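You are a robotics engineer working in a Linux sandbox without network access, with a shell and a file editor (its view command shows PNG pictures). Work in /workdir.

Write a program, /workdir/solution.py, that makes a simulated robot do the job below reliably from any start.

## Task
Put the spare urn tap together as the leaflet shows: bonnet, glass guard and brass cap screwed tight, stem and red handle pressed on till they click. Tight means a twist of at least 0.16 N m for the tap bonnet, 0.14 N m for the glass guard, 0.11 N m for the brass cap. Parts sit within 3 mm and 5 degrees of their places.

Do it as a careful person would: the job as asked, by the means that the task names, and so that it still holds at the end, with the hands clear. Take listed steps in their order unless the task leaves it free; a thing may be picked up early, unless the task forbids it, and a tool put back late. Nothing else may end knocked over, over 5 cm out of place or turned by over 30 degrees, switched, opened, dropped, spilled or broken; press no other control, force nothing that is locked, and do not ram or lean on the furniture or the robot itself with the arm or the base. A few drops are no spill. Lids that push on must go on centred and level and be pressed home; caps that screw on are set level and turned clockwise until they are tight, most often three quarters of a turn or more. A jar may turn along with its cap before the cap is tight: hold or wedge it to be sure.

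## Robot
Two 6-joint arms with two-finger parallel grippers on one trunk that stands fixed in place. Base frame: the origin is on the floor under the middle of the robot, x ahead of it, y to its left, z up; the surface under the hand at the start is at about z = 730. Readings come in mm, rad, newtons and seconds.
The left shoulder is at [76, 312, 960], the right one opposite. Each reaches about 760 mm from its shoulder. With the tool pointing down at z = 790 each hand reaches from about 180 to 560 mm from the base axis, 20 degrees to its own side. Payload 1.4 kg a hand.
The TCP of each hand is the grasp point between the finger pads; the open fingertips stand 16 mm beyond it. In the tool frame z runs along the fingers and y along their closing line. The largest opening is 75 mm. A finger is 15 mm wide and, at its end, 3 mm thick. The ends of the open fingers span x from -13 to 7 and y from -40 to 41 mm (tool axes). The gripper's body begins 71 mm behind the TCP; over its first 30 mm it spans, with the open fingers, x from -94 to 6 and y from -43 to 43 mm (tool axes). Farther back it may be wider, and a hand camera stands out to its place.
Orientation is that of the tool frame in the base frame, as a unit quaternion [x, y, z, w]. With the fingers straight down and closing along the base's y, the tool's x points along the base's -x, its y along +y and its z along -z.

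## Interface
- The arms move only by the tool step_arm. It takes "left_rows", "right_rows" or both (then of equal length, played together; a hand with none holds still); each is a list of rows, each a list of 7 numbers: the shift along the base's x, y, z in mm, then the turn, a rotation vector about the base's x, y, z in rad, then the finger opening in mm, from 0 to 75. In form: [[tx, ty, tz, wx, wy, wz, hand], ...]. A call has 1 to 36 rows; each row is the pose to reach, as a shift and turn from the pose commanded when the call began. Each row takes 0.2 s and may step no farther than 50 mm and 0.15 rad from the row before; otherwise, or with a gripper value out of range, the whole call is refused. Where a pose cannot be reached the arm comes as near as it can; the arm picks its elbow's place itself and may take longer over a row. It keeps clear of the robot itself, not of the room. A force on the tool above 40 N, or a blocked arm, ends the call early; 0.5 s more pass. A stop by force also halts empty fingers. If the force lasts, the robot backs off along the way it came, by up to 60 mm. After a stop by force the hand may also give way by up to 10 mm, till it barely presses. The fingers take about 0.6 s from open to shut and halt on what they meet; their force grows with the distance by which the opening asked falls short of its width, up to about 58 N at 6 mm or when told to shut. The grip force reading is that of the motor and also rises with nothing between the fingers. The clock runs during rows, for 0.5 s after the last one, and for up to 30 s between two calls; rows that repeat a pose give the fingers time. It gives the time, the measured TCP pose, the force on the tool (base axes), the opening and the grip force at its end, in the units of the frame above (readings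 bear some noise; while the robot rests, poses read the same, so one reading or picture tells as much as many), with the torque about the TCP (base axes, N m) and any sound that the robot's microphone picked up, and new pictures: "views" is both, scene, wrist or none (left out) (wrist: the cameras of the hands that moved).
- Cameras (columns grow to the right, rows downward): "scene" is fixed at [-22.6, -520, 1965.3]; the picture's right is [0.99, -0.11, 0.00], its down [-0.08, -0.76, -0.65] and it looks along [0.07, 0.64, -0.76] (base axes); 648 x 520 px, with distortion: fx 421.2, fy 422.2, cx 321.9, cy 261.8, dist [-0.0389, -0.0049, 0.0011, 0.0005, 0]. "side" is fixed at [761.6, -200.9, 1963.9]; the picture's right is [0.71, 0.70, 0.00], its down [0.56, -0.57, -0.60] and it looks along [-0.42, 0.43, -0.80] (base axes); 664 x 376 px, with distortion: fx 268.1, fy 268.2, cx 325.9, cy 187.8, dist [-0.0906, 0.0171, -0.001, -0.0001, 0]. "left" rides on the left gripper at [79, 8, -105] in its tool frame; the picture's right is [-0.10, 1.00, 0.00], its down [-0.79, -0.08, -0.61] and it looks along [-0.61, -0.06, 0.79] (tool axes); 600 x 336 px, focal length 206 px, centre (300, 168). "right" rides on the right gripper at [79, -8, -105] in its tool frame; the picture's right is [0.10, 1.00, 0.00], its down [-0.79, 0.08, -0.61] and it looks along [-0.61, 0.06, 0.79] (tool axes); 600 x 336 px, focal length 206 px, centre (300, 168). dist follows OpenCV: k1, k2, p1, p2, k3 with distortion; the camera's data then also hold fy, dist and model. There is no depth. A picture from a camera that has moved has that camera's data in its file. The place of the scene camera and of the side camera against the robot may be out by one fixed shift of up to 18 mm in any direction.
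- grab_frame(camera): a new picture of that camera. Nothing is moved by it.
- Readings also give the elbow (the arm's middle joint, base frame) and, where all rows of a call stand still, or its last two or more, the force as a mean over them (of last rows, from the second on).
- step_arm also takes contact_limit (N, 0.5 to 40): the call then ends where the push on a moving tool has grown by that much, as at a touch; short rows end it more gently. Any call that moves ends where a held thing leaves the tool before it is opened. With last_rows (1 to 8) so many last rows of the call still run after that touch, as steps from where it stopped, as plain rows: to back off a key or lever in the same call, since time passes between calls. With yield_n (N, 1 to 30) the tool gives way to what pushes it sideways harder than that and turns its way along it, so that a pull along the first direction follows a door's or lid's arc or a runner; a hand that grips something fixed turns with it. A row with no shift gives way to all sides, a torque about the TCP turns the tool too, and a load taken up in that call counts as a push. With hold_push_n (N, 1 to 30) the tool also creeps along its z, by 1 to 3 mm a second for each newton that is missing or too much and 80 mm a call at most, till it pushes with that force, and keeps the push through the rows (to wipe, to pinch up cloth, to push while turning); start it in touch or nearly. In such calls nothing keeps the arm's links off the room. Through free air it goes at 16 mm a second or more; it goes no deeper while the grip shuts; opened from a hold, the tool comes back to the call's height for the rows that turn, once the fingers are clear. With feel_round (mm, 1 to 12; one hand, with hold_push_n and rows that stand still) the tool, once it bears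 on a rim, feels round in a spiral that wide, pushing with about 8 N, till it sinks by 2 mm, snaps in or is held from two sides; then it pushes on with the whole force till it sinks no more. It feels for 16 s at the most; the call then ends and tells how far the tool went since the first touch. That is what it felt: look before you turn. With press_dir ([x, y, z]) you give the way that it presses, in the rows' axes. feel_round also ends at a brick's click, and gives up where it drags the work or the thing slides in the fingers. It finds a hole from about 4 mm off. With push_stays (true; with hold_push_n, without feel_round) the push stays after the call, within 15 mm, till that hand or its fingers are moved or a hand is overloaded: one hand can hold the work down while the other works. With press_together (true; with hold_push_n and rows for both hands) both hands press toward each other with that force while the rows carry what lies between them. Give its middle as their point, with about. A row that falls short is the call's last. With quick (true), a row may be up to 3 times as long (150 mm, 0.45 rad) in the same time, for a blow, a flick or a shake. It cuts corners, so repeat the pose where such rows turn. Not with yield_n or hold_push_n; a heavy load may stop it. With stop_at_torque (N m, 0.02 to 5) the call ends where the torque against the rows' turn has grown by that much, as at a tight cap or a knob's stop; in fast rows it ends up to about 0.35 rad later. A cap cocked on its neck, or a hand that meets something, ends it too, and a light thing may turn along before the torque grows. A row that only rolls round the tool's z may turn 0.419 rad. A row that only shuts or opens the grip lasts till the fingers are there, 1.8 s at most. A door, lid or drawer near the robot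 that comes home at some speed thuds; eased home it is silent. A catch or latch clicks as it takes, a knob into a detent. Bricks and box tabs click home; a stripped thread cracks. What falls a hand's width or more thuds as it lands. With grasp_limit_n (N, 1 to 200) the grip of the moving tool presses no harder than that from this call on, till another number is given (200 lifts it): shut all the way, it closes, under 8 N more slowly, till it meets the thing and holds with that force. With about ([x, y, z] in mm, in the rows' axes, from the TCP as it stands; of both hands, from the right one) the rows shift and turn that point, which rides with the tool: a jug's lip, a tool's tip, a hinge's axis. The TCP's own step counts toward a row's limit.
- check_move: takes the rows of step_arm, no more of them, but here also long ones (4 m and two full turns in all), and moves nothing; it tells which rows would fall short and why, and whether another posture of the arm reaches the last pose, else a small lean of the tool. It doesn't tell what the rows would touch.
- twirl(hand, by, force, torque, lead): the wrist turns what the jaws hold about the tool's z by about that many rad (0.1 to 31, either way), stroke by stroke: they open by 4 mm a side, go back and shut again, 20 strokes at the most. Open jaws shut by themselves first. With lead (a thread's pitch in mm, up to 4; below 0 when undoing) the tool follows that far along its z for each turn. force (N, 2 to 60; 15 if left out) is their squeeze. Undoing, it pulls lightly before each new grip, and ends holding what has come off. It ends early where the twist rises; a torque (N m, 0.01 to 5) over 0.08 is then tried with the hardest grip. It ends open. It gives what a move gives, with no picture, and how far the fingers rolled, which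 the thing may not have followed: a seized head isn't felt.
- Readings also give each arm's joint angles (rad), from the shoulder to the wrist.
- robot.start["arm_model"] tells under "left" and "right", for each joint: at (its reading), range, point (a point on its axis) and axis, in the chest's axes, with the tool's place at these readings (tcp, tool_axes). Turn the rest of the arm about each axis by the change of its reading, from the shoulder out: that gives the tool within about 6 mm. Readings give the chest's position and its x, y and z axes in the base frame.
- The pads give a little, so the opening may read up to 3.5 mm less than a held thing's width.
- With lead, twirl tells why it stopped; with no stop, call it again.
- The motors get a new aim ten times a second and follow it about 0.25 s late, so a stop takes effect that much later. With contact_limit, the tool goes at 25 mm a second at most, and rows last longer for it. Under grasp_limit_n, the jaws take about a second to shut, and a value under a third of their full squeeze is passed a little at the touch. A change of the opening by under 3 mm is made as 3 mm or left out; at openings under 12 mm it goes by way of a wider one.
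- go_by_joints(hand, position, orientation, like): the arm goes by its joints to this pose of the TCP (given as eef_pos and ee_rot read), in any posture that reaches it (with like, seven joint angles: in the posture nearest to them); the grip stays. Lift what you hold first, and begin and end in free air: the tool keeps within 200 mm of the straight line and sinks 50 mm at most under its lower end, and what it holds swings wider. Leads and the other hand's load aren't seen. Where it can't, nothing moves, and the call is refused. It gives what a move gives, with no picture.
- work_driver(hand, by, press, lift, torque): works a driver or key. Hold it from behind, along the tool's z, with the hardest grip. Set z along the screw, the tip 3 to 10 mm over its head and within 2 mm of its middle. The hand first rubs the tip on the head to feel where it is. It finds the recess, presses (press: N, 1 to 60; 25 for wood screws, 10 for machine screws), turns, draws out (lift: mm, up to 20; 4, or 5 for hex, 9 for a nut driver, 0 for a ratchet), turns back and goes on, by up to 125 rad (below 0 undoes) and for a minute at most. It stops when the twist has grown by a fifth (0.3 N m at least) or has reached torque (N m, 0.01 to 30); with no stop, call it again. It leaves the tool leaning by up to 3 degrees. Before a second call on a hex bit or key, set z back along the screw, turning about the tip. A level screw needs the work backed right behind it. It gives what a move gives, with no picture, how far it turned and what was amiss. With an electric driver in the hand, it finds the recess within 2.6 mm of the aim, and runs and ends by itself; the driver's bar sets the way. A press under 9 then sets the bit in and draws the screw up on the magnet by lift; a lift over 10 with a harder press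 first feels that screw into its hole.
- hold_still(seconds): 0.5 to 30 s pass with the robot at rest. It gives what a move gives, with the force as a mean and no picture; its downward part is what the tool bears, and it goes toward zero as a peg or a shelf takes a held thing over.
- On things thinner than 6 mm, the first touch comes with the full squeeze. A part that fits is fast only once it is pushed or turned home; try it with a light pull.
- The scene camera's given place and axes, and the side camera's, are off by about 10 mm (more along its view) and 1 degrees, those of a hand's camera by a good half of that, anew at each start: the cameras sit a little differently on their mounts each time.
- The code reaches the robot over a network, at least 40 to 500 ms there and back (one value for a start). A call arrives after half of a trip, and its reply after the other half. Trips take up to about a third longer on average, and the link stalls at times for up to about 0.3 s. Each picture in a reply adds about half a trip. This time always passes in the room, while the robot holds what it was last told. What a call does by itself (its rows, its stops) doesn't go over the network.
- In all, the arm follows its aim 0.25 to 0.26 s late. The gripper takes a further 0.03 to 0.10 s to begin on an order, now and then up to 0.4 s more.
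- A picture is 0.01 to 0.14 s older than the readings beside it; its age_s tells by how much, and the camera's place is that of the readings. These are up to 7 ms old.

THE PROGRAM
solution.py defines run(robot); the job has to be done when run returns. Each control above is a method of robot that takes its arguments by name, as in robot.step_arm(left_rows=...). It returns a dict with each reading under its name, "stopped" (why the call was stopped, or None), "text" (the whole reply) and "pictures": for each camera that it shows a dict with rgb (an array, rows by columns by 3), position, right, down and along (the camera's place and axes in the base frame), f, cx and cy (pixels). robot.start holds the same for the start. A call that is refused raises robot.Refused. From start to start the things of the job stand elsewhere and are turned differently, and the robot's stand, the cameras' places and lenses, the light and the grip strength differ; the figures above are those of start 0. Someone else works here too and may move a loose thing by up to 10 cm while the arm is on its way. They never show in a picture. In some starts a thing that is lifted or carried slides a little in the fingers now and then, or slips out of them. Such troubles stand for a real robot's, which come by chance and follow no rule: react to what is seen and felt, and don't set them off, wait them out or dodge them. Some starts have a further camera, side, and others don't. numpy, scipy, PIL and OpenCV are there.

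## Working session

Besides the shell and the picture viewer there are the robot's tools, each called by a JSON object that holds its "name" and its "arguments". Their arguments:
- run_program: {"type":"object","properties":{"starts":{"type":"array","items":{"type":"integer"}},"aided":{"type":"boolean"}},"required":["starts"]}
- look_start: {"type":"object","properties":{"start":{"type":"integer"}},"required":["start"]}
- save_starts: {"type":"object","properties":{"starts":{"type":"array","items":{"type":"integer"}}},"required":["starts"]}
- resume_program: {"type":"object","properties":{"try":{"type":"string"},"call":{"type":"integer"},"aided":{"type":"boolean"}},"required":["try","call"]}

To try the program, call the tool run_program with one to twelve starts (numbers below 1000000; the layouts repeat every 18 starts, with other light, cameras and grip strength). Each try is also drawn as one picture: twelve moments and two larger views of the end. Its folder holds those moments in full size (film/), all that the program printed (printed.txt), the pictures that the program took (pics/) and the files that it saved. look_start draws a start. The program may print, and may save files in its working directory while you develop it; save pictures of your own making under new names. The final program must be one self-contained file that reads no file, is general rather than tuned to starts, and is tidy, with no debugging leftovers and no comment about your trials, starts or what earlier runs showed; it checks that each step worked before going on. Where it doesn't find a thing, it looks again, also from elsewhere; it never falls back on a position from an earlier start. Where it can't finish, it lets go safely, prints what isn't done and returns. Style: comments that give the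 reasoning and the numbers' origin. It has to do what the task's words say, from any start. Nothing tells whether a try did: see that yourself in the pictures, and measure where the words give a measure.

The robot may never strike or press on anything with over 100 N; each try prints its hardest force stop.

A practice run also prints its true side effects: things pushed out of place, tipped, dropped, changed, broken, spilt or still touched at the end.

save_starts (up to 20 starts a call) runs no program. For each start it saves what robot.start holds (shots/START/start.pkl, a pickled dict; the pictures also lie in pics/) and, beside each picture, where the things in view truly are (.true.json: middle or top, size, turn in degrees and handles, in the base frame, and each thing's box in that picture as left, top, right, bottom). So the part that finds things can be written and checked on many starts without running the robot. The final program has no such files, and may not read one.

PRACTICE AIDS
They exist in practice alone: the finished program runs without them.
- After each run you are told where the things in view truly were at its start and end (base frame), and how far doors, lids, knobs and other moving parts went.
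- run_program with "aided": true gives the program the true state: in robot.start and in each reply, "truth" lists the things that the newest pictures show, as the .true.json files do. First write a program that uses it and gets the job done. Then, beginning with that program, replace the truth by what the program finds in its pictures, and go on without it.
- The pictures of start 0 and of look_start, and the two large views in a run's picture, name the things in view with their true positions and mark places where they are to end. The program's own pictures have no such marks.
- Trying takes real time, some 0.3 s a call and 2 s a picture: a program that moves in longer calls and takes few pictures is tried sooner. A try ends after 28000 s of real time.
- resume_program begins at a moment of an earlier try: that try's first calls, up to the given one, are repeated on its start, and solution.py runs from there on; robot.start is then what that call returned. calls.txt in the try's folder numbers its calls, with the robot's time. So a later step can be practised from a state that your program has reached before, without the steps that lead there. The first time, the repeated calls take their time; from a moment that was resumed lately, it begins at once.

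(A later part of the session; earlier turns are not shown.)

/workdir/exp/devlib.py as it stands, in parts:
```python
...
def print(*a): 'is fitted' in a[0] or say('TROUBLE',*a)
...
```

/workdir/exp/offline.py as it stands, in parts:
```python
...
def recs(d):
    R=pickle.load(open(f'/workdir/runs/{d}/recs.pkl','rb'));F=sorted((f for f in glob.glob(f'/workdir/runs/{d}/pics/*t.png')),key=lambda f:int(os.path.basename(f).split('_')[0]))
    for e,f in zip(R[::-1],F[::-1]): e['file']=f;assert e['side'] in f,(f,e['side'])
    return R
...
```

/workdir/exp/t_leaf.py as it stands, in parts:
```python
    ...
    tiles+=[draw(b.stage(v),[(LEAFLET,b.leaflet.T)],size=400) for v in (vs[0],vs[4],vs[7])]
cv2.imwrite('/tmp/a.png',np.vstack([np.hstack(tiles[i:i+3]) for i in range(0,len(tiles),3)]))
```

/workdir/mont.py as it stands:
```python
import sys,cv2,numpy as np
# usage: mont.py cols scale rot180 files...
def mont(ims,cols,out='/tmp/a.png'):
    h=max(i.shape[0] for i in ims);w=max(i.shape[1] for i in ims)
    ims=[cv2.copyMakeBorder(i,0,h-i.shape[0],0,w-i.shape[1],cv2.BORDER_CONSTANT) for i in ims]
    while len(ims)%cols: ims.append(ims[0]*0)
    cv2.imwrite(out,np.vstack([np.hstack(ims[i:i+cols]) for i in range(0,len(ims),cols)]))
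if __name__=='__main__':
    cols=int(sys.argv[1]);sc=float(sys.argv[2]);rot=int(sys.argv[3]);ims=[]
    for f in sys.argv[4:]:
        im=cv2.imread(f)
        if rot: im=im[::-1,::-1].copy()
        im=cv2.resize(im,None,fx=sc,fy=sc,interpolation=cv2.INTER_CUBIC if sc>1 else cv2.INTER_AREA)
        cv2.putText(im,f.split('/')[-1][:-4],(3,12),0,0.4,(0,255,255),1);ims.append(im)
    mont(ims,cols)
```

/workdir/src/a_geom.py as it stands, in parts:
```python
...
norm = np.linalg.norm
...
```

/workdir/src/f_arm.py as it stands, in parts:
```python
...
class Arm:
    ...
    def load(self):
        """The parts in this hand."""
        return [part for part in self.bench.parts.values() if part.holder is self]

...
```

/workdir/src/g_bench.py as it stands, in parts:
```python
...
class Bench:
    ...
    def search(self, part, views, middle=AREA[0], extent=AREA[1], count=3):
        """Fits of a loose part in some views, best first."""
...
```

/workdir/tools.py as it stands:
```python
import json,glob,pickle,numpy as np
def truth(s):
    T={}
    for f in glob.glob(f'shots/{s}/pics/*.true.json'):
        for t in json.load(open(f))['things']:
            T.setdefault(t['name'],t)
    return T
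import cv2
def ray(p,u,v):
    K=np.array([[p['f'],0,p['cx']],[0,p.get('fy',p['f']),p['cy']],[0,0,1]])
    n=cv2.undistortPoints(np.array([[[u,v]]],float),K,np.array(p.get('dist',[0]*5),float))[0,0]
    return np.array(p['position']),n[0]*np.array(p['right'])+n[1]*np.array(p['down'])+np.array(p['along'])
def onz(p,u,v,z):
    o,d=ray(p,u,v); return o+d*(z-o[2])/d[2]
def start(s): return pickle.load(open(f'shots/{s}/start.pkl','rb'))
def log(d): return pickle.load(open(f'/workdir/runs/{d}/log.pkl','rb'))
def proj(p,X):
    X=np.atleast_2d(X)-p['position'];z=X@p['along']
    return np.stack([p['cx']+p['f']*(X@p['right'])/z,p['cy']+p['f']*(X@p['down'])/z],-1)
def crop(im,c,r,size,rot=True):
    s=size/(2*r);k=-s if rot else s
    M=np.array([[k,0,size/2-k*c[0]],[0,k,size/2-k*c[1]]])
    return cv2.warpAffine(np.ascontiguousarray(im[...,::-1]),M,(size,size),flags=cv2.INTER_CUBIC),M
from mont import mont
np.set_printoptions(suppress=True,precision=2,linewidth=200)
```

{"name": "run_program", "arguments": {"starts": [1807,1808,1813,1814,1816,1817]}}

```text
start 1807: the program ran to its end; ended at 1983 s after 1234 calls; force stops 0; side effects: none; picture: runs/029_start1807/film.png
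truly, at the start (base frame, mm): tap service stand middle [553.0, 37.0, 776.0], turned 54.0 degrees; silicone seat middle [561.0, 148.0, 741.0], turned 177.0 degrees; tap spring middle [509.0, 292.0, 746.0], turned -76.0 degrees; rubber bush middle [463.0, -194.0, 745.0], turned 134.0 degrees; sight glass tube middle [473.0, -240.0, 783.0], turned -90.0 degrees; tap stem middle [555.0, 293.0, 745.0], turned 150.0 degrees; tap bonnet middle [403.0, 190.0, 754.0], turned -145.0 degrees; red tap handle middle [487.0, 336.0, 743.0], turned -169.0 degrees; glass guard middle [535.0, -145.0, 750.0], turned -153.0 degrees; brass cap middle [593.0, -184.0, 746.0], turned -77.0 degrees; first tap parts board middle [518.0, 250.0, 740.0], turned -90.0 degrees; second tap parts board middle [518.0, -200.0, 744.0], turned -90.0 degrees
truly, at the end (base frame, mm): tap service stand middle [553.0, 37.0, 776.0], turned 54.0 degrees; silicone seat middle [583.0, 14.0, 810.0], turned 62.0 degrees; rubber bush middle [540.0, 46.0, 821.0], turned 174.0 degrees; sight glass tube middle [540.0, 45.0, 862.0], turned -66.0 degrees; tap bonnet middle [583.0, 14.0, 828.0], turned 159.0 degrees; red tap handle middle [583.0, 14.0, 877.0], turned 54.0 degrees; glass guard middle [540.0, 46.0, 860.0], turned -101.0 degrees; brass cap middle [540.0, 46.0, 906.0], turned -56.0 degrees; first tap parts board middle [518.0, 257.0, 740.0], turned -88.0 degrees; second tap parts board middle [519.0, -200.0, 744.0], turned -90.0 degrees
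Setback: the fingers missed the seat.
Setback: the seat slipped out of the hand.
The seat is fitted.
The stem is fitted.
The spring is fitted.
The bonnet is fitted.
Setback: the fingers missed the handle.
The handle is fitted.
The bush is fitted.
The tube is fitted.
The guard is fitted.
The cap is fitted.

start 1808: the program ran to its end; ended at 2138 s after 1260 calls; force stops 0; side effects: none; picture: runs/029_start1808/film.png
truly, at the start (base frame, mm): tap service stand middle [516.0, 39.0, 776.0], turned -2.0 degrees; silicone seat middle [491.0, 360.0, 741.0], turned -179.0 degrees; tap spring middle [427.0, 298.0, 746.0], turned 77.0 degrees; rubber bush middle [473.0, -137.0, 745.0], turned 77.0 degrees; sight glass tube middle [473.0, -240.0, 783.0], turned -90.0 degrees; tap stem middle [411.0, 328.0, 737.0], turned -45.0 degrees; tap bonnet middle [577.0, 327.0, 758.0], turned 84.0 degrees; red tap handle middle [481.0, 256.0, 745.0], turned 38.0 degrees; glass guard middle [607.0, -267.0, 751.0], turned -42.0 degrees; brass cap middle [561.0, -191.0, 746.0], turned -78.0 degrees; second tap parts board middle [518.0, -200.0, 744.0], turned -90.0 degrees; first tap parts board middle [518.0, 250.0, 740.0], turned -90.0 degrees
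truly, at the end (base frame, mm): tap service stand middle [516.0, 39.0, 776.0], turned -2.0 degrees; silicone seat middle [514.0, 2.0, 810.0], turned 100.0 degrees; sight glass tube middle [516.0, 55.0, 862.0], turned -59.0 degrees; tap stem middle [514.0, 2.0, 835.0], turned 95.0 degrees; tap bonnet middle [515.0, 1.0, 828.0], turned 48.0 degrees; red tap handle middle [514.0, 2.0, 877.0], turned 178.0 degrees; glass guard middle [517.0, 55.0, 860.0], turned 165.0 degrees; brass cap middle [517.0, 55.0, 906.0], turned -39.0 degrees; first tap parts board middle [523.0, 250.0, 740.0], turned -92.0 degrees; second tap parts board middle [517.0, -199.0, 744.0], turned -89.0 degrees
The seat is fitted.
The stem is fitted.
The spring is fitted.
The bonnet is fitted.
The handle is fitted.
The bush is fitted.
The tube is fitted.
The guard is fitted.
The cap is fitted.

start 1813: the program ran to its end; ended at 1783 s after 1203 calls; force stops 0; side effects: none; picture: runs/029_start1813/film.png
truly, at the start (base frame, mm): tap service stand middle [479.0, 35.0, 776.0], turned -157.0 degrees; silicone seat middle [512.0, 179.0, 752.0], turned 92.0 degrees; tap spring middle [476.0, 340.0, 738.0], turned 171.0 degrees; rubber bush middle [518.0, -292.0, 740.0], turned -180.0 degrees; sight glass tube middle [473.0, -240.0, 783.0], turned -90.0 degrees; tap stem middle [486.0, 281.0, 745.0], turned -98.0 degrees; tap bonnet middle [629.0, 242.0, 755.0], turned -139.0 degrees; red tap handle middle [550.0, 246.0, 745.0], turned -49.0 degrees; glass guard middle [599.0, -396.0, 744.0], turned -78.0 degrees; brass cap middle [579.0, -160.0, 746.0], turned 83.0 degrees; first tap parts board middle [518.0, 250.0, 740.0], turned -90.0 degrees; second tap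 parts board middle [518.0, -200.0, 744.0], turned -90.0 degrees
truly, at the end (base frame, mm): tap service stand middle [479.0, 36.0, 776.0], turned -157.0 degrees; sight glass tube middle [486.0, 21.0, 862.0], turned -68.0 degrees; tap bonnet middle [464.0, 70.0, 828.0], turned -166.0 degrees; red tap handle middle [464.0, 71.0, 877.0], turned 23.0 degrees; glass guard middle [485.0, 21.0, 860.0], turned -45.0 degrees; brass cap middle [485.0, 21.0, 906.0], turned 109.0 degrees; first tap parts board middle [518.0, 250.0, 740.0], turned -90.0 degrees; second tap parts board middle [518.0, -200.0, 744.0], turned -90.0 degrees
The seat is fitted.
The stem is fitted.
The spring is fitted.
The bonnet is fitted.
The handle is fitted.
The bush is fitted.
The tube is fitted.
The guard is fitted.
The cap is fitted.

start 1814: the program ran to its end; ended at 2153 s after 1344 calls; force stops 0; side effects: none; picture: runs/029_start1814/film.png
truly, at the start (base frame, mm): tap service stand middle [535.0, -2.0, 776.0], turned -146.0 degrees; silicone seat middle [464.0, 353.0, 740.0], turned -3.0 degrees; tap spring middle [488.0, 290.0, 746.0], turned -155.0 degrees; rubber bush middle [526.0, -210.0, 745.0], turned 88.0 degrees; sight glass tube middle [473.0, -240.0, 783.0], turned -90.0 degrees; tap stem middle [528.0, 312.0, 745.0], turned 64.0 degrees; tap bonnet middle [631.0, 309.0, 755.0], turned -102.0 degrees; red tap handle middle [525.0, 207.0, 745.0], turned -87.0 degrees; glass guard middle [520.0, -269.0, 750.0], turned -162.0 degrees; brass cap middle [410.0, -135.0, 744.0], turned 101.0 degrees; first tap parts board middle [518.0, 250.0, 740.0], turned -90.0 degrees; second tap parts board middle [518.0, -200.0, 744.0], turned -90.0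 degrees
truly, at the end (base frame, mm): tap service stand middle [535.0, -2.0, 776.0], turned -146.0 degrees; sight glass tube middle [545.0, -16.0, 862.0], turned -65.0 degrees; tap bonnet middle [514.0, 29.0, 828.0], turned -130.0 degrees; red tap handle middle [514.0, 29.0, 877.0], turned 34.0 degrees; glass guard middle [544.0, -16.0, 860.0], turned -125.0 degrees; brass cap middle [544.0, -16.0, 906.0], turned 137.0 degrees; first tap parts board middle [518.0, 250.0, 740.0], turned -90.0 degrees; second tap parts board middle [518.0, -200.0, 744.0], turned -90.0 degrees
The seat is fitted.
The stem is fitted.
The spring is fitted.
The bonnet is fitted.
The handle is fitted.
The bush is fitted.
The tube is fitted.
The guard is fitted.
The cap is fitted.

start 1816: the program ran to its end; ended at 1776 s after 1155 calls; force stops 0; side effects: none; picture: runs/029_start1816/film.png
truly, at the start (base frame, mm): tap service stand middle [514.0, 47.0, 776.0], turned -119.0 degrees; silicone seat middle [520.0, 179.0, 752.0], turned 172.0 degrees; tap spring middle [548.0, 263.0, 746.0], turned -58.0 degrees; rubber bush middle [487.0, -175.0, 745.0], turned 92.0 degrees; sight glass tube middle [473.0, -240.0, 783.0], turned -90.0 degrees; tap stem middle [436.0, 208.0, 745.0], turned -81.0 degrees; tap bonnet middle [603.0, 213.0, 758.0], turned 12.0 degrees; red tap handle middle [530.0, 299.0, 745.0], turned 127.0 degrees; glass guard middle [607.0, -195.0, 751.0], turned -94.0 degrees; brass cap middle [422.0, -280.0, 743.0], turned 34.0 degrees; first tap parts board middle [518.0, 250.0, 740.0], turned -90.0 degrees; second tap parts board middle [518.0, -200.0, 744.0], turned -90.0 degrees
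truly, at the end (base frame, mm): tap service stand middle [514.0, 47.0, 776.0], turned -119.0 degrees; silicone seat middle [481.0, 65.0, 810.0], turned 165.0 degrees; rubber bush middle [528.0, 38.0, 821.0], turned 178.0 degrees; sight glass tube middle [528.0, 38.0, 862.0], turned -69.0 degrees; tap bonnet middle [481.0, 65.0, 828.0], turned -6.0 degrees; red tap handle middle [481.0, 65.0, 877.0], turned 59.0 degrees; glass guard middle [528.0, 39.0, 860.0], turned -125.0 degrees; brass cap middle [528.0, 39.0, 906.0], turned 165.0 degrees; first tap parts board middle [516.0, 251.0, 740.0], turned -90.0 degrees; second tap parts board middle [518.0, -200.0, 744.0], turned -90.0 degrees
The seat is fitted.
The stem is fitted.
The spring is fitted.
The bonnet is fitted.
The handle is fitted.
Setback: the bush is not where it was.
The bush is fitted.
The tube is fitted.
The guard is fitted.
The cap is fitted.

start 1817: the program ran to its end; ended at 1925 s after 1201 calls; force stops 0; side effects: none; picture: runs/029_start1817/film.png
truly, at the start (base frame, mm): tap service stand middle [540.0, -18.0, 776.0], turned -179.0 degrees; silicone seat middle [566.0, 146.0, 752.0], turned -139.0 degrees; tap spring middle [543.0, 238.0, 746.0], turned -96.0 degrees; rubber bush middle [503.0, -241.0, 745.0], turned 28.0 degrees; sight glass tube middle [523.0, -290.0, 783.0], turned -90.0 degrees; tap stem middle [641.0, 175.0, 745.0], turned -64.0 degrees; tap bonnet middle [476.0, 188.0, 758.0], turned -44.0 degrees; red tap handle middle [584.0, 285.0, 743.0], turned 118.0 degrees; glass guard middle [617.0, -413.0, 744.0], turned 112.0 degrees; brass cap middle [534.0, -176.0, 746.0], turned 79.0 degrees; first tap parts board middle [568.0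, 200.0, 740.0], turned -90.0 degrees
truly, at the end (base frame, mm): tap service stand middle [540.0, -19.0, 776.0], turned -179.0 degrees; sight glass tube middle [541.0, -35.0, 862.0], turned -61.0 degrees; tap bonnet middle [540.0, 19.0, 828.0], turned -73.0 degrees; red tap handle middle [540.0, 20.0, 877.0], turned -179.0 degrees; glass guard middle [541.0, -35.0, 860.0], turned 159.0 degrees; brass cap middle [541.0, -35.0, 906.0], turned 79.0 degrees; second tap parts board middle [568.0, -250.0, 744.0], turned -90.0 degrees; first tap parts board middle [570.0, 198.0, 740.0], turned -90.0 degrees
The seat is fitted.
The stem is fitted.
The spring is fitted.
The bonnet is fitted.
The handle is fitted.
The bush is fitted.
The tube is fitted.
The guard is fitted.
The cap is fitted.
```

```bash
cd /workdir; ls runs/029_start1807 runs/029_start1807/pics | head -20; sed -n '50,54p' runs/029_start1807/calls.txt | cut -c1-220; grep -ac "" runs/029_start1807/calls.txt; grep -a -i "snap\|left the\|thud\|heard" runs/029_start1807/calls.txt | cut -c1-200 | head; grep -a -i "torque\|twist" runs/029_start1807/calls.txt | cut -c1-200 | tail -4
```

```text
runs/029_start1807:
calls.txt
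film
film.png
pics
printed.txt
solution.py

runs/029_start1807/pics:
000_left.json
000_left.png
000_right.json
000_right.png
000_scene.json
000_scene.png
000_side.json
000_side.png
003_left.json
003_left.png
005_left.json
50 102.6 s grab_frame
51 107.5 s step_arm
52 107.8 s grab_frame
53 139.0 s step_arm
54 139.2 s grab_frame
1234
```

```bash
cd /workdir && cat > exp/strip.py <<'E'
# strip.py RUN_startS x y z radius first last count : crops around a point from the hand pictures (reading-based poses)
import sys,json,glob,os,cv2,numpy as np
sys.path.insert(0,'/workdir')
from tools import crop,proj
def strip(d,c,r,first,last,count,size=150,maxd=260):
    out=[]
    for f in sorted(glob.glob(f'/workdir/runs/{d}/pics/*t.png'),key=lambda f:int(os.path.basename(f).split('_')[0])):
        n=int(os.path.basename(f).split('_')[0])
        if not first<=n<=last: continue
        p=json.load(open(f[:-3]+'json'));p={k:np.array(v) if isinstance(v,list) else v for k,v in p.items()}
        z=(c-p['position'])@p['along'];u=proj(p,c)[0]
        if 40<z and np.linalg.norm(c-p['position'])<maxd and 30<u[0]<570 and 20<u[1]<316: out.append((n,f,u,r*p['f']/z))
    out=[out[k] for k in sorted(set(np.linspace(0,len(out)-1,count).round().astype(int)))] if out else []
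    tiles=[]
    for n,f,u,R in out:
        im=cv2.imread(f)[...,::-1];im=np.clip(255*(im/np.percentile(im,97))**.7,0,255).astype('uint8');o=crop(im,u,R,size)[0];cv2.putText(o,os.path.basename(f)[:-4],(2,11),0,.35,(0,255,255));tiles.append(o)
    return tiles+[np.zeros((size,size,3),'uint8')]*(count-len(tiles))
if __name__=='__main__':
    a=sys.argv;t=strip(a[1],np.array(a[2:5],float),float(a[5]),int(a[6]),int(a[7]),int(a[8]),200,330)
    cv2.imwrite('/tmp/a.png',np.vstack([np.hstack(t[i:i+6]) for i in range(0,len(t),6)]))
E
cat runs/029_start1807/pics/052_left.json 2>/dev/null | head -c 400; ls runs/029_start1807/pics/*.png | sed 's/.*\///; s/_.*//' | sort -n | sed -n '18,50p' | tr '\n' ' '; python3 exp/strip.py 029_start1807 561 148 745 60 45 135 18
```

```text
043 045 048 050 052 055 057 062 064 067 069 074 089 091 094 096 103 113 117 119 122 124 126 128 130 133 135 138 140 143 145 147 151 
```

View /tmp/a.png

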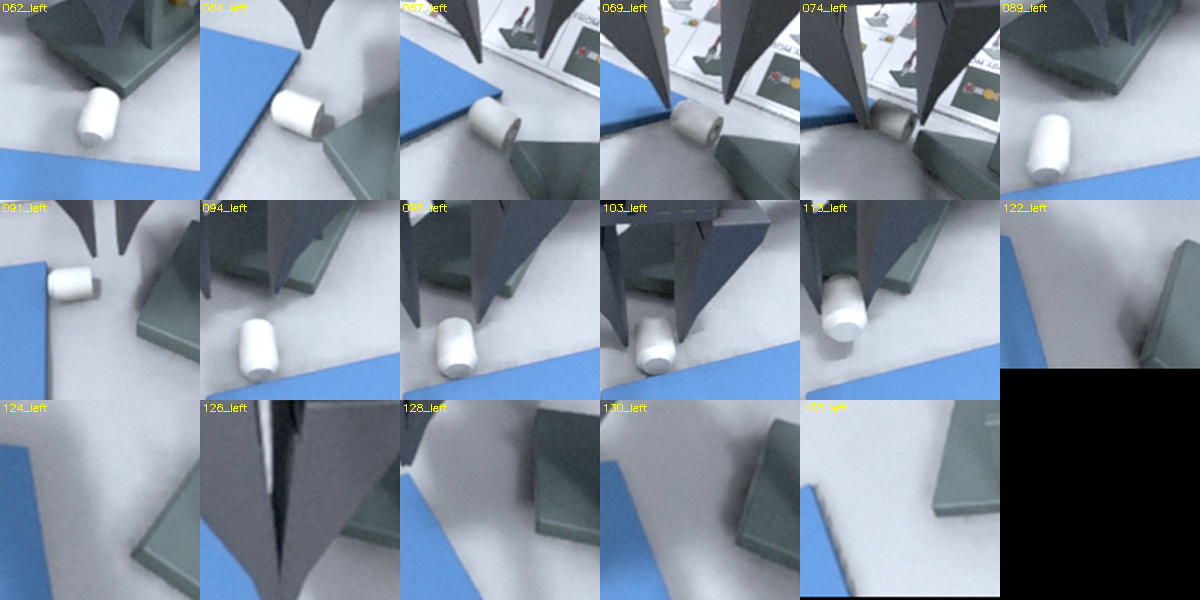

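```bash
cd /workdir && P=runs/029_start1807/pics; sed -n '108,120p' runs/029_start1807/calls.txt | tr '\n' ';'; ls $P/*.png | sed 's/.*\///' | sort -n | sed -n '50,66p' | tr '\n' ' '; python3 mont.py 3 0.66 1 $P/113_left.png $P/117_*t.png $P/119_*t.png $P/138_*t.png $P/140_*t.png $P/143_*t.png $P/145_*t.png $P/147_*t.png $P/151_*t.png
```

```text
108 239.2 s grab_frame;109 241.2 s step_arm;110 241.4 s grab_frame;111 244.1 s step_arm;112 244.3 s grab_frame;113 246.5 s step_arm;114 246.7 s grab_frame;115 250.4 s step_arm;116 253.3 s step_arm;117 253.5 s grab_frame;118 256.2 s step_arm;119 256.5 s grab_frame;120 258.9 s step_arm;151_right.png 153_right.png 156_right.png 160_right.png 162_right.png 169_right.png 178_right.png 181_right.png 186_left.png 187_right.png 193_left.png 194_right.png 205_left.png 206_right.png 210_right.png 211_left.png 215_right.png 
```

View /tmp/a.png

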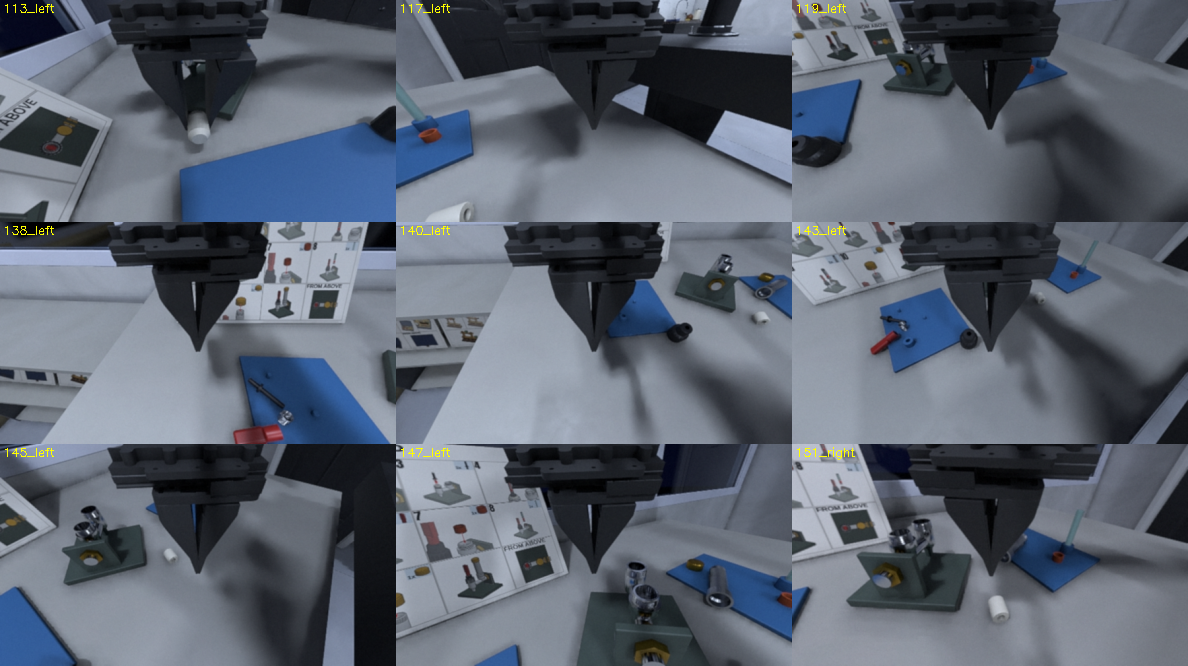

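{"name": "run_program", "arguments": {"starts": [1802,1803,1809,1810,1811,1812]}}

```text
start 1802: the program ran to its end; ended at 1912 s after 1219 calls; force stops 0; side effects: none; picture: runs/030_start1802/film.png
truly, at the start (base frame, mm): tap service stand middle [511.0, -40.0, 776.0], turned -180.0 degrees; silicone seat middle [648.0, 185.0, 740.0], turned -92.0 degrees; tap spring middle [439.0, 235.0, 746.0], turned -30.0 degrees; rubber bush middle [586.0, -255.0, 745.0], turned 91.0 degrees; sight glass tube middle [473.0, -290.0, 783.0], turned -90.0 degrees; tap stem middle [623.0, 232.0, 741.0], turned -56.0 degrees; tap bonnet middle [545.0, 146.0, 758.0], turned 8.0 degrees; red tap handle middle [411.0, 126.0, 743.0], turned -122.0 degrees; glass guard middle [512.0, -340.0, 748.0], turned -77.0 degrees; brass cap middle [620.0, -181.0, 744.0], turned 165.0 degrees; second tap parts board middle [518.0, -250.0, 744.0], turned -90.0 degrees; first tap parts board middle [518.0, 200.0, 740.0], turned -90.0 degrees
truly, at the end (base frame, mm): tap service stand middle [511.0, -40.0, 776.0], turned -180.0 degrees; silicone seat middle [511.0, -2.0, 810.0], turned 24.0 degrees; rubber bush middle [511.0, -56.0, 821.0], turned 147.0 degrees; sight glass tube middle [511.0, -57.0, 862.0], turned -60.0 degrees; tap bonnet middle [511.0, -2.0, 828.0], turned -27.0 degrees; red tap handle middle [511.0, -2.0, 877.0], turned -180.0 degrees; glass guard middle [511.0, -56.0, 860.0], turned 135.0 degrees; brass cap middle [511.0, -56.0, 906.0], turned -176.0 degrees; second tap parts board middle [518.0, -250.0, 744.0], turned -90.0 degrees; first tap parts board middle [519.0, 199.0, 740.0], turned -90.0 degrees
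The seat is fitted.
The stem is fitted.
The spring is fitted.
The bonnet is fitted.
The handle is fitted.
The bush is fitted.
The tube is fitted.
The guard is fitted.
The cap is fitted.

start 1803: the program ran to its end; ended at 2100 s after 1242 calls; force stops 0; side effects: none; picture: runs/030_start1803/film.png
truly, at the start (base frame, mm): tap service stand middle [511.0, 105.0, 776.0], turned 24.0 degrees; silicone seat middle [559.0, 245.0, 752.0], turned -73.0 degrees; tap spring middle [581.0, 342.0, 746.0], turned 141.0 degrees; rubber bush middle [523.0, -130.0, 745.0], turned -70.0 degrees; sight glass tube middle [523.0, -190.0, 783.0], turned -90.0 degrees; tap stem middle [532.0, 347.0, 745.0], turned -157.0 degrees; tap bonnet middle [661.0, 279.0, 758.0], turned 31.0 degrees; red tap handle middle [481.0, 352.0, 745.0], turned 123.0 degrees; glass guard middle [666.0, -88.0, 750.0], turned 154.0 degrees; brass cap middle [616.0, -196.0, 746.0], turned -145.0 degrees; first tap parts board middle [568.0, 300.0, 740.0], turned -90.0 degrees
truly, at the end (base frame, mm): tap service stand middle [510.0, 104.0, 776.0], turned 24.0 degrees; silicone seat middle [526.0, 69.0, 810.0], turned -103.0 degrees; sight glass tube middle [504.0, 119.0, 862.0], turned -59.0 degrees; tap bonnet middle [526.0, 70.0, 828.0], turned -1.0 degrees; red tap handle middle [526.0, 69.0, 877.0], turned 24.0 degrees; glass guard middle [504.0, 119.0, 860.0], turned 106.0 degrees; brass cap middle [504.0, 119.0, 906.0], turned -93.0 degrees; first tap parts board middle [569.0, 302.0, 740.0], turned -90.0 degrees; second tap parts board middle [568.0, -150.0, 744.0], turned -90.0 degrees
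The seat is fitted.
The stem is fitted.
The spring is fitted.
The bonnet is fitted.
The handle is fitted.
The bush is fitted.
The tube is fitted.
The guard is fitted.
The cap is fitted.

start 1809: the program ran to its end; ended at 1967 s after 1243 calls; force stops 0; side effects: none; picture: runs/030_start1809/film.png
truly, at the start (base frame, mm): tap service stand middle [609.0, 86.0, 776.0], turned 167.0 degrees; silicone seat middle [482.0, 300.0, 752.0], turned -112.0 degrees; tap spring middle [564.0, 359.0, 746.0], turned 28.0 degrees; rubber bush middle [546.0, -107.0, 745.0], turned 22.0 degrees; sight glass tube middle [523.0, -190.0, 783.0], turned -90.0 degrees; tap stem middle [626.0, 389.0, 745.0], turned 149.0 degrees; tap bonnet middle [565.0, 313.0, 758.0], turned -57.0 degrees; red tap handle middle [520.0, 263.0, 745.0], turned -45.0 degrees; glass guard middle [481.0, -134.0, 750.0], turned 76.0 degrees; brass cap middle [549.0, -60.0, 743.0], turned 112.0 degrees; first tap parts board middle [571.0, 319.0, 740.0], turned -80.0 degrees
truly, at the end (base frame, mm): tap service stand middle [608.0, 84.0, 776.0], turned 166.0 degrees; silicone seat middle [618.0, 120.0, 810.0], turned -138.0 degrees; sight glass tube middle [604.0, 68.0, 862.0], turned -68.0 degrees; tap stem middle [618.0, 120.0, 835.0], turned -132.0 degrees; tap bonnet middle [618.0, 120.0, 828.0], turned -74.0 degrees; red tap handle middle [618.0, 120.0, 877.0], turned 162.0 degrees; glass guard middle [604.0, 68.0, 860.0], turned 142.0 degrees; brass cap middle [604.0, 68.0, 906.0], turned 85.0 degrees; first tap parts board middle [571.0, 320.0, 740.0], turned -80.0 degrees; second tap parts board middle [568.0, -151.0, 744.0], turned -90.0 degrees
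The seat is fitted.
The stem is fitted.
The spring is fitted.
The bonnet is fitted.
The handle is fitted.
The bush is fitted.
The tube is fitted.
The guard is fitted.
The cap is fitted.

start 1810: the program ran to its end; ended at 1816 s after 1310 calls; force stops 0; side effects: none; picture: runs/030_start1810/film.png
truly, at the start (base frame, mm): tap service stand middle [537.0, 27.0, 776.0], turned 32.0 degrees; silicone seat middle [500.0, 183.0, 752.0], turned -45.0 degrees; tap spring middle [574.0, 300.0, 746.0], turned 26.0 degrees; rubber bush middle [543.0, -289.0, 741.0], turned 6.0 degrees; sight glass tube middle [529.0, -240.0, 783.0], turned -90.0 degrees; tap stem middle [672.0, 289.0, 743.0], turned -15.0 degrees; tap bonnet middle [635.0, 246.0, 758.0], turned -180.0 degrees; red tap handle middle [549.0, 187.0, 745.0], turned 30.0 degrees; glass guard middle [533.0, -172.0, 752.0], turned -27.0 degrees; brass cap middle [487.0, -271.0, 746.0], turned 154.0 degrees; second tap parts board middle [574.0, -200.0, 744.0], turned -90.0 degrees
truly, at the end (base frame, mm): tap service stand middle [537.0, 27.0, 776.0], turned 32.0 degrees; silicone seat middle [557.0, -6.0, 810.0], turned -10.0 degrees; rubber bush middle [529.0, 40.0, 821.0], turned 61.0 degrees; sight glass tube middle [529.0, 39.0, 862.0], turned -71.0 degrees; tap bonnet middle [558.0, -6.0, 828.0], turned 147.0 degrees; red tap handle middle [557.0, -6.0, 877.0], turned 33.0 degrees; glass guard middle [529.0, 40.0, 860.0], turned 133.0 degrees; brass cap middle [529.0, 40.0, 906.0], turned 177.0 degrees; first tap parts board middle [571.0, 252.0, 740.0], turned -90.0 degrees; second tap parts board middle [573.0, -201.0, 744.0], turned -90.0 degrees
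The seat is fitted.
The stem is fitted.
The spring is fitted.
The bonnet is fitted.
The handle is fitted.
The bush is fitted.
The tube is fitted.
The guard is fitted.
The cap is fitted.

start 1811: the program ran to its end; ended at 2096 s after 1248 calls; force stops 0; side effects: none; picture: runs/030_start1811/film.png
truly, at the start (base frame, mm): tap service stand middle [566.0, -42.0, 776.0], turned -32.0 degrees; silicone seat middle [591.0, 271.0, 752.0], turned -75.0 degrees; tap spring middle [493.0, 259.0, 746.0], turned -91.0 degrees; rubber bush middle [543.0, -316.0, 745.0], turned -84.0 degrees; sight glass tube middle [476.0, -297.0, 783.0], turned -85.0 degrees; tap stem middle [544.0, 237.0, 745.0], turned -67.0 degrees; tap bonnet middle [515.0, 127.0, 758.0], turned -104.0 degrees; red tap handle middle [585.0, 222.0, 745.0], turned 128.0 degrees; glass guard middle [610.0, -272.0, 752.0], turned 79.0 degrees; brass cap middle [544.0, -232.0, 746.0], turned -121.0 degrees; first tap parts board middle [512.0, 201.0, 740.0], turned -87.0 degrees; second tap parts board middle [517.0, -253.0, 744.0], turned -85.0 degrees
truly, at the end (base frame, mm): tap service stand middle [565.0, -42.0, 776.0], turned -32.0 degrees; sight glass tube middle [574.0, -28.0, 862.0], turned -50.0 degrees; tap bonnet middle [545.0, -74.0, 828.0], turned -115.0 degrees; red tap handle middle [545.0, -74.0, 877.0], turned 147.0 degrees; glass guard middle [574.0, -28.0, 860.0], turned 162.0 degrees; brass cap middle [574.0, -28.0, 906.0], turned -93.0 degrees; second tap parts board middle [518.0, -253.0, 744.0], turned -85.0 degrees; first tap parts board middle [512.0, 201.0, 740.0], turned -87.0 degrees
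The seat is fitted.
The stem is fitted.
The spring is fitted.
The bonnet is fitted.
The handle is fitted.
The bush is fitted.
The tube is fitted.
The guard is fitted.
The cap is fitted.

start 1812: the program ran to its end; ended at 1492 s after 991 calls; force stops 0; side effects: none; picture: runs/030_start1812/film.png
truly, at the start (base frame, mm): tap service stand middle [512.0, 83.0, 776.0], turned -109.0 degrees; silicone seat middle [662.0, 372.0, 752.0], turned -83.0 degrees; tap spring middle [508.0, 248.0, 746.0], turned 2.0 degrees; rubber bush middle [588.0, -219.0, 745.0], turned 80.0 degrees; sight glass tube middle [523.0, -190.0, 783.0], turned -90.0 degrees; tap stem middle [576.0, 196.0, 737.0], turned 130.0 degrees; tap bonnet middle [549.0, 321.0, 758.0], turned 64.0 degrees; red tap handle middle [499.0, 214.0, 743.0], turned 37.0 degrees; glass guard middle [661.0, -140.0, 750.0], turned 120.0 degrees; brass cap middle [604.0, -171.0, 746.0], turned 167.0 degrees
truly, at the end (base frame, mm): tap service stand middle [512.0, 83.0, 776.0], turned -110.0 degrees; silicone seat middle [476.0, 96.0, 810.0], turned -136.0 degrees; rubber bush middle [588.0, -219.0, 745.0], turned 80.0 degrees; sight glass tube middle [523.0, -190.0, 783.0], turned -90.0 degrees; tap bonnet middle [476.0, 95.0, 828.0], turned 35.0 degrees; red tap handle middle [476.0, 96.0, 878.0], turned 69.0 degrees; glass guard middle [661.0, -140.0, 750.0], turned 120.0 degrees; brass cap middle [604.0, -171.0, 746.0], turned 167.0 degrees; first tap parts board middle [568.0, 300.0, 740.0], turned -90.0 degrees; second tap parts board middle [568.0, -150.0, 744.0], turned -90.0 degrees
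Setback: the seat is not where it was.
The seat is fitted.
The stem is fitted.
The spring is fitted.
The bonnet is fitted.
Setback: the fingers missed the handle.
Setback: the fingers missed the handle.
Setback: the fingers missed the handle.
Setback: the fingers missed the handle.
Setback: the fingers missed the handle.
Setback: the fingers missed the handle.
Setback: the fingers missed the handle.
Giving up: the fingers missed the handle. Not fitted: handle, bush, tube, guard, cap.
```

```bash
cd /workdir; python3 exp/strip.py 030_start1812 476 96 880 55 740 1000 24
```

```text
(no output)
```

View /tmp/a.png

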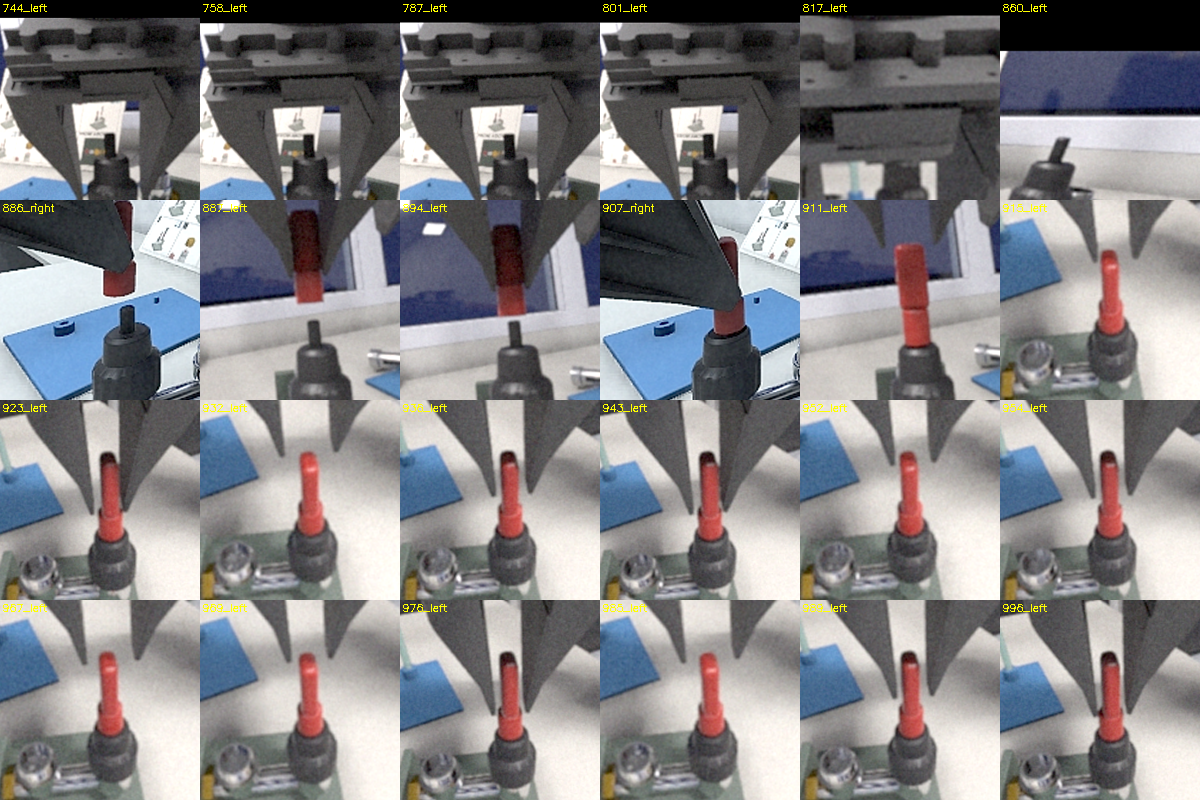

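```bash
cd /workdir && for d in runs/026* runs/027* runs/028*; do awk '/EV ===== handle/{h=1} /EV ===== aside/{h=0} h&&/EV.*pushing/{p=$0;w=1} w&&/grasp_limit_n.: 200/&&/0\.0\]\)/{match($0,/op [0-9.]+ [0-9.]+/);o=substr($0,RSTART,RLENGTH);sub(/.*pushing/,"",p);printf "%s %s %s |", substr(FILENAME,10,8),p,o;w=0}' $d/out.txt; grep -a "gauge" $d/out.txt | grep -a "z148" | tail -1 | sed 's/.*yaw/yaw/'; done; tail -22 runs/030_start1812/calls.txt | tr '\n' ';'
```

```text
start12/  l a15 [-0.  0. 13.] w17 op 17.0 51.8 |yaw179 tilt0)
start14/  r a30 [ 1.  0. 12.] w10 op 9.1 59.8 |yaw178 tilt0)
start16/  l a15 [-0.  0. 13.] w17 op 17.0 60.2 |yaw177 tilt0)
start17/  l a30 [ 1.  0. 12.] w10 op 9.1 56.0 |yaw-1 tilt0)
start7/o  r a45 [ 2.  0. 12.] w10 op 9.3 57.0 |yaw1 tilt0)
start20/  r a30 [ 1.  0. 12.] w10 op 9.4 50.8 |yaw0 tilt0)
start21/  l a30 [ 1.  0. 12.] w10 op 9.2 53.0 |yaw-2 tilt0)
start27/  l a38 [ 2.  0. 12.] w10 op 9.1 57.6 |yaw-3 tilt0)
start28/  r a38 [ 2.  0. 12.] w10 op 9.2 54.2 |yaw1 tilt0)
start29/  r a38 [ 2.  0. 12.] w10 op 9.2 50.9 |yaw178 tilt0)
start30/  l a15 [-3.  0.  3.] w10 op 14.6 52.4 |start30/  l a15 [-3.  0.  3.] w10 op 9.2 52.1 |yaw-179 tilt0)
start36/  r a30 [ 1.  0. 12.] w10 op 9.1 57.9 |yaw-178 tilt0)
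start37/  l a45 [ 2.  0. 12.] w10 op 9.1 59.3 |yaw0 tilt0)
start40/  r a38 [ 2.  0. 12.] w10 op 9.1 59.8 |yaw-1 tilt0)
start41/  l a22 [ 0.  0. 13.] w10 op 9.0 52.0 |yaw0 tilt0)
start42/  r a30 [ 1.  0. 12.] w10 op 9.1 53.5 |yaw-180 tilt0)
start51/  r a22 [ 0.  0. 13.] w10 op 9.1 55.4 |yaw-176 tilt0)
970 1461.3 s step_arm;971 1463.1 s step_arm;972 1467.7 s grab_frame;973 1470.1 s step_arm;974 1470.3 s grab_frame;975 1471.9 s step_arm;976 1472.1 s grab_frame;977 1473.3 s step_arm;978 1474.2 s step_arm;979 1475.2 s step_arm;980 1476.3 s step_arm;981 1477.2 s step_arm;982 1478.3 s step_arm;983 1478.7 s grab_frame;984 1480.0 s step_arm;985 1480.9 s step_arm;986 1481.8 s step_arm;987 1482.7 s step_arm;988 1483.9 s step_arm;989 1485.0 s step_arm;990 1486.7 s step_arm;991 1491.4 s step_arm;
```

```bash
cd /workdir && export OMP_NUM_THREADS=1 && python3 - <<'E'
import pickle,glob,re,numpy as np
for d in sorted(glob.glob('runs/02[678]_*')):
    t=open(d+'/out.txt',errors='ignore').read();m=re.search(r'EV ===== handle.*?EV #(\d+) pushing ([^\n]*).*?EV #(\d+) pressed',t,re.S)
    if not m: continue
    R=pickle.load(open(d+'/recs.pkl','rb'));out=[];last=None
    for e in R:
        if e['n']<int(m[1])-2: continue
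        h,s=e['truth']['red tap handle'],e['truth']['tap service stand'];y=int((h['yaw']-s['yaw']+90)%180-90);k=(y,int(h['centre'][2]))
        if k!=last: out.append(f"{e['n']-int(m[3])}:{y}"+"^"*(k[1]==878))
        last=k
    print(d[-7:],m[2][:5],' '.join(out[:14]))
E
```

```text
start12 l a15 -29:-1^ 3:-1
start14 r a30 -31:-2^ 2:0
start16 l a15 -25:-3^ 3:0
start17 l a30 -29:-1^ 3:0
_start7 r a45 -24:1^ 2:0
start20 r a30 -26:0^ 2:0
start21 l a30 -24:-2^ 3:0
start27 l a38 -24:-3^ 3:0 270:-1 348:0
start28 r a38 -26:1^ 2:0
start29 r a38 -27:-2^ 2:0
start30 l a15 -47:0^ -26:1^ 3:0
start36 r a30 -28:2^ 2:0
start37 l a45 -25:0^ 3:-1
start40 r a38 -24:-1^ 2:0
start41 l a22 -21:0^ 3:0
start42 r a30 -26:0^ 2:1
start51 r a22 -26:4^ 3:1
```

```bash
cd /workdir && python3 exp/strip.py 030_start1809 612 100 880 75 560 1260 30
```

```text
(no output)
```

View /tmp/a.png

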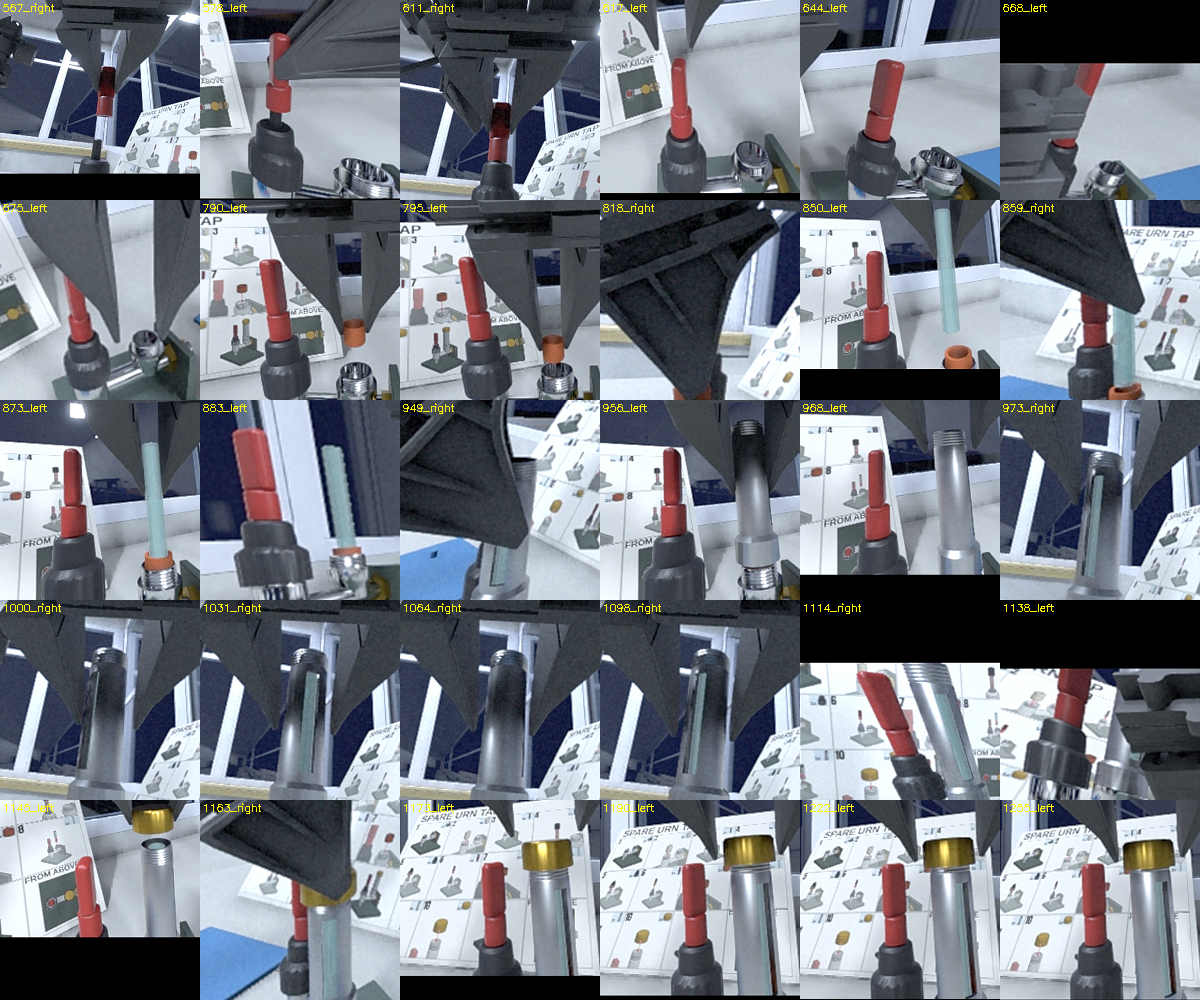

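```bash
cd /workdir && cat > solution.py <<'E'
def run(robot):
    for r in (robot.start, robot.grab_frame(camera='scene')):
        print([(t['name'],t['centre'],t['yaw']) for t in r.get('truth',[]) if 'handle' in t['name'] or 'stand' in t['name']])
E
sed -n '615,645p' runs/030_start1809/calls.txt | awk '{printf "%s%s ",$1,($4=="grab_frame"?"G":"")}'; grep -a "CHECKPOINT handle" runs/027_start27/out.txt
```

```text
615G 616 617G 618 619G 620 621G 622 623G 624 625G 626 627G 628 629G 630 631 632G 633 634G 635 636G 637 638G 639 640G 641 642 643G 644 645 CHECKPOINT handle_on call 588
CHECKPOINT handle call 613
```

{"name": "resume_program", "arguments": {"try": "030_start1809", "call": 650, "aided": true}}

```text
start 1809: the program ran to its end; ended at 1039 s after 1 calls; force stops 0; side effects: none; picture: runs/031_start1809/film.png
truly, at the start (base frame, mm): tap service stand middle [609.0, 86.0, 776.0], turned 167.0 degrees; silicone seat middle [482.0, 300.0, 752.0], turned -112.0 degrees; tap spring middle [564.0, 359.0, 746.0], turned 28.0 degrees; rubber bush middle [546.0, -107.0, 745.0], turned 22.0 degrees; sight glass tube middle [523.0, -190.0, 783.0], turned -90.0 degrees; tap stem middle [626.0, 389.0, 745.0], turned 149.0 degrees; tap bonnet middle [565.0, 313.0, 758.0], turned -57.0 degrees; red tap handle middle [520.0, 263.0, 745.0], turned -45.0 degrees; glass guard middle [481.0, -134.0, 750.0], turned 76.0 degrees; brass cap middle [549.0, -60.0, 743.0], turned 112.0 degrees; first tap parts board middle [571.0, 319.0, 740.0], turned -80.0 degrees
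truly, at the end (base frame, mm): tap service stand middle [607.0, 89.0, 776.0], turned 169.0 degrees; silicone seat middle [614.0, 126.0, 810.0], turned -131.0 degrees; tap spring middle [615.0, 127.0, 835.0], turned -10.0 degrees; rubber bush middle [546.0, -107.0, 745.0], turned 22.0 degrees; sight glass tube middle [523.0, -190.0, 783.0], turned -90.0 degrees; tap stem middle [614.0, 126.0, 835.0], turned -125.0 degrees; tap bonnet middle [614.0, 126.0, 828.0], turned -70.0 degrees; red tap handle middle [614.0, 126.0, 877.0], turned 169.0 degrees; glass guard middle [481.0, -134.0, 750.0], turned 76.0 degrees; brass cap middle [549.0, -60.0, 743.0], turned 112.0 degrees; second tap parts board middle [568.0, -150.0, 744.0], turned -90.0 degrees; first tap parts board middle [571.0, 320.0, 740.0], turned -80.0 degrees
[('tap service stand', [607.0, 89.0, 776.0], 169.0), ('red tap handle', [614.0, 126.0, 877.0], 169.0)]
[('tap service stand', [607.0, 89.0, 776.0], 169.0), ('red tap handle', [614.0, 126.0, 877.0], 169.0)]
```

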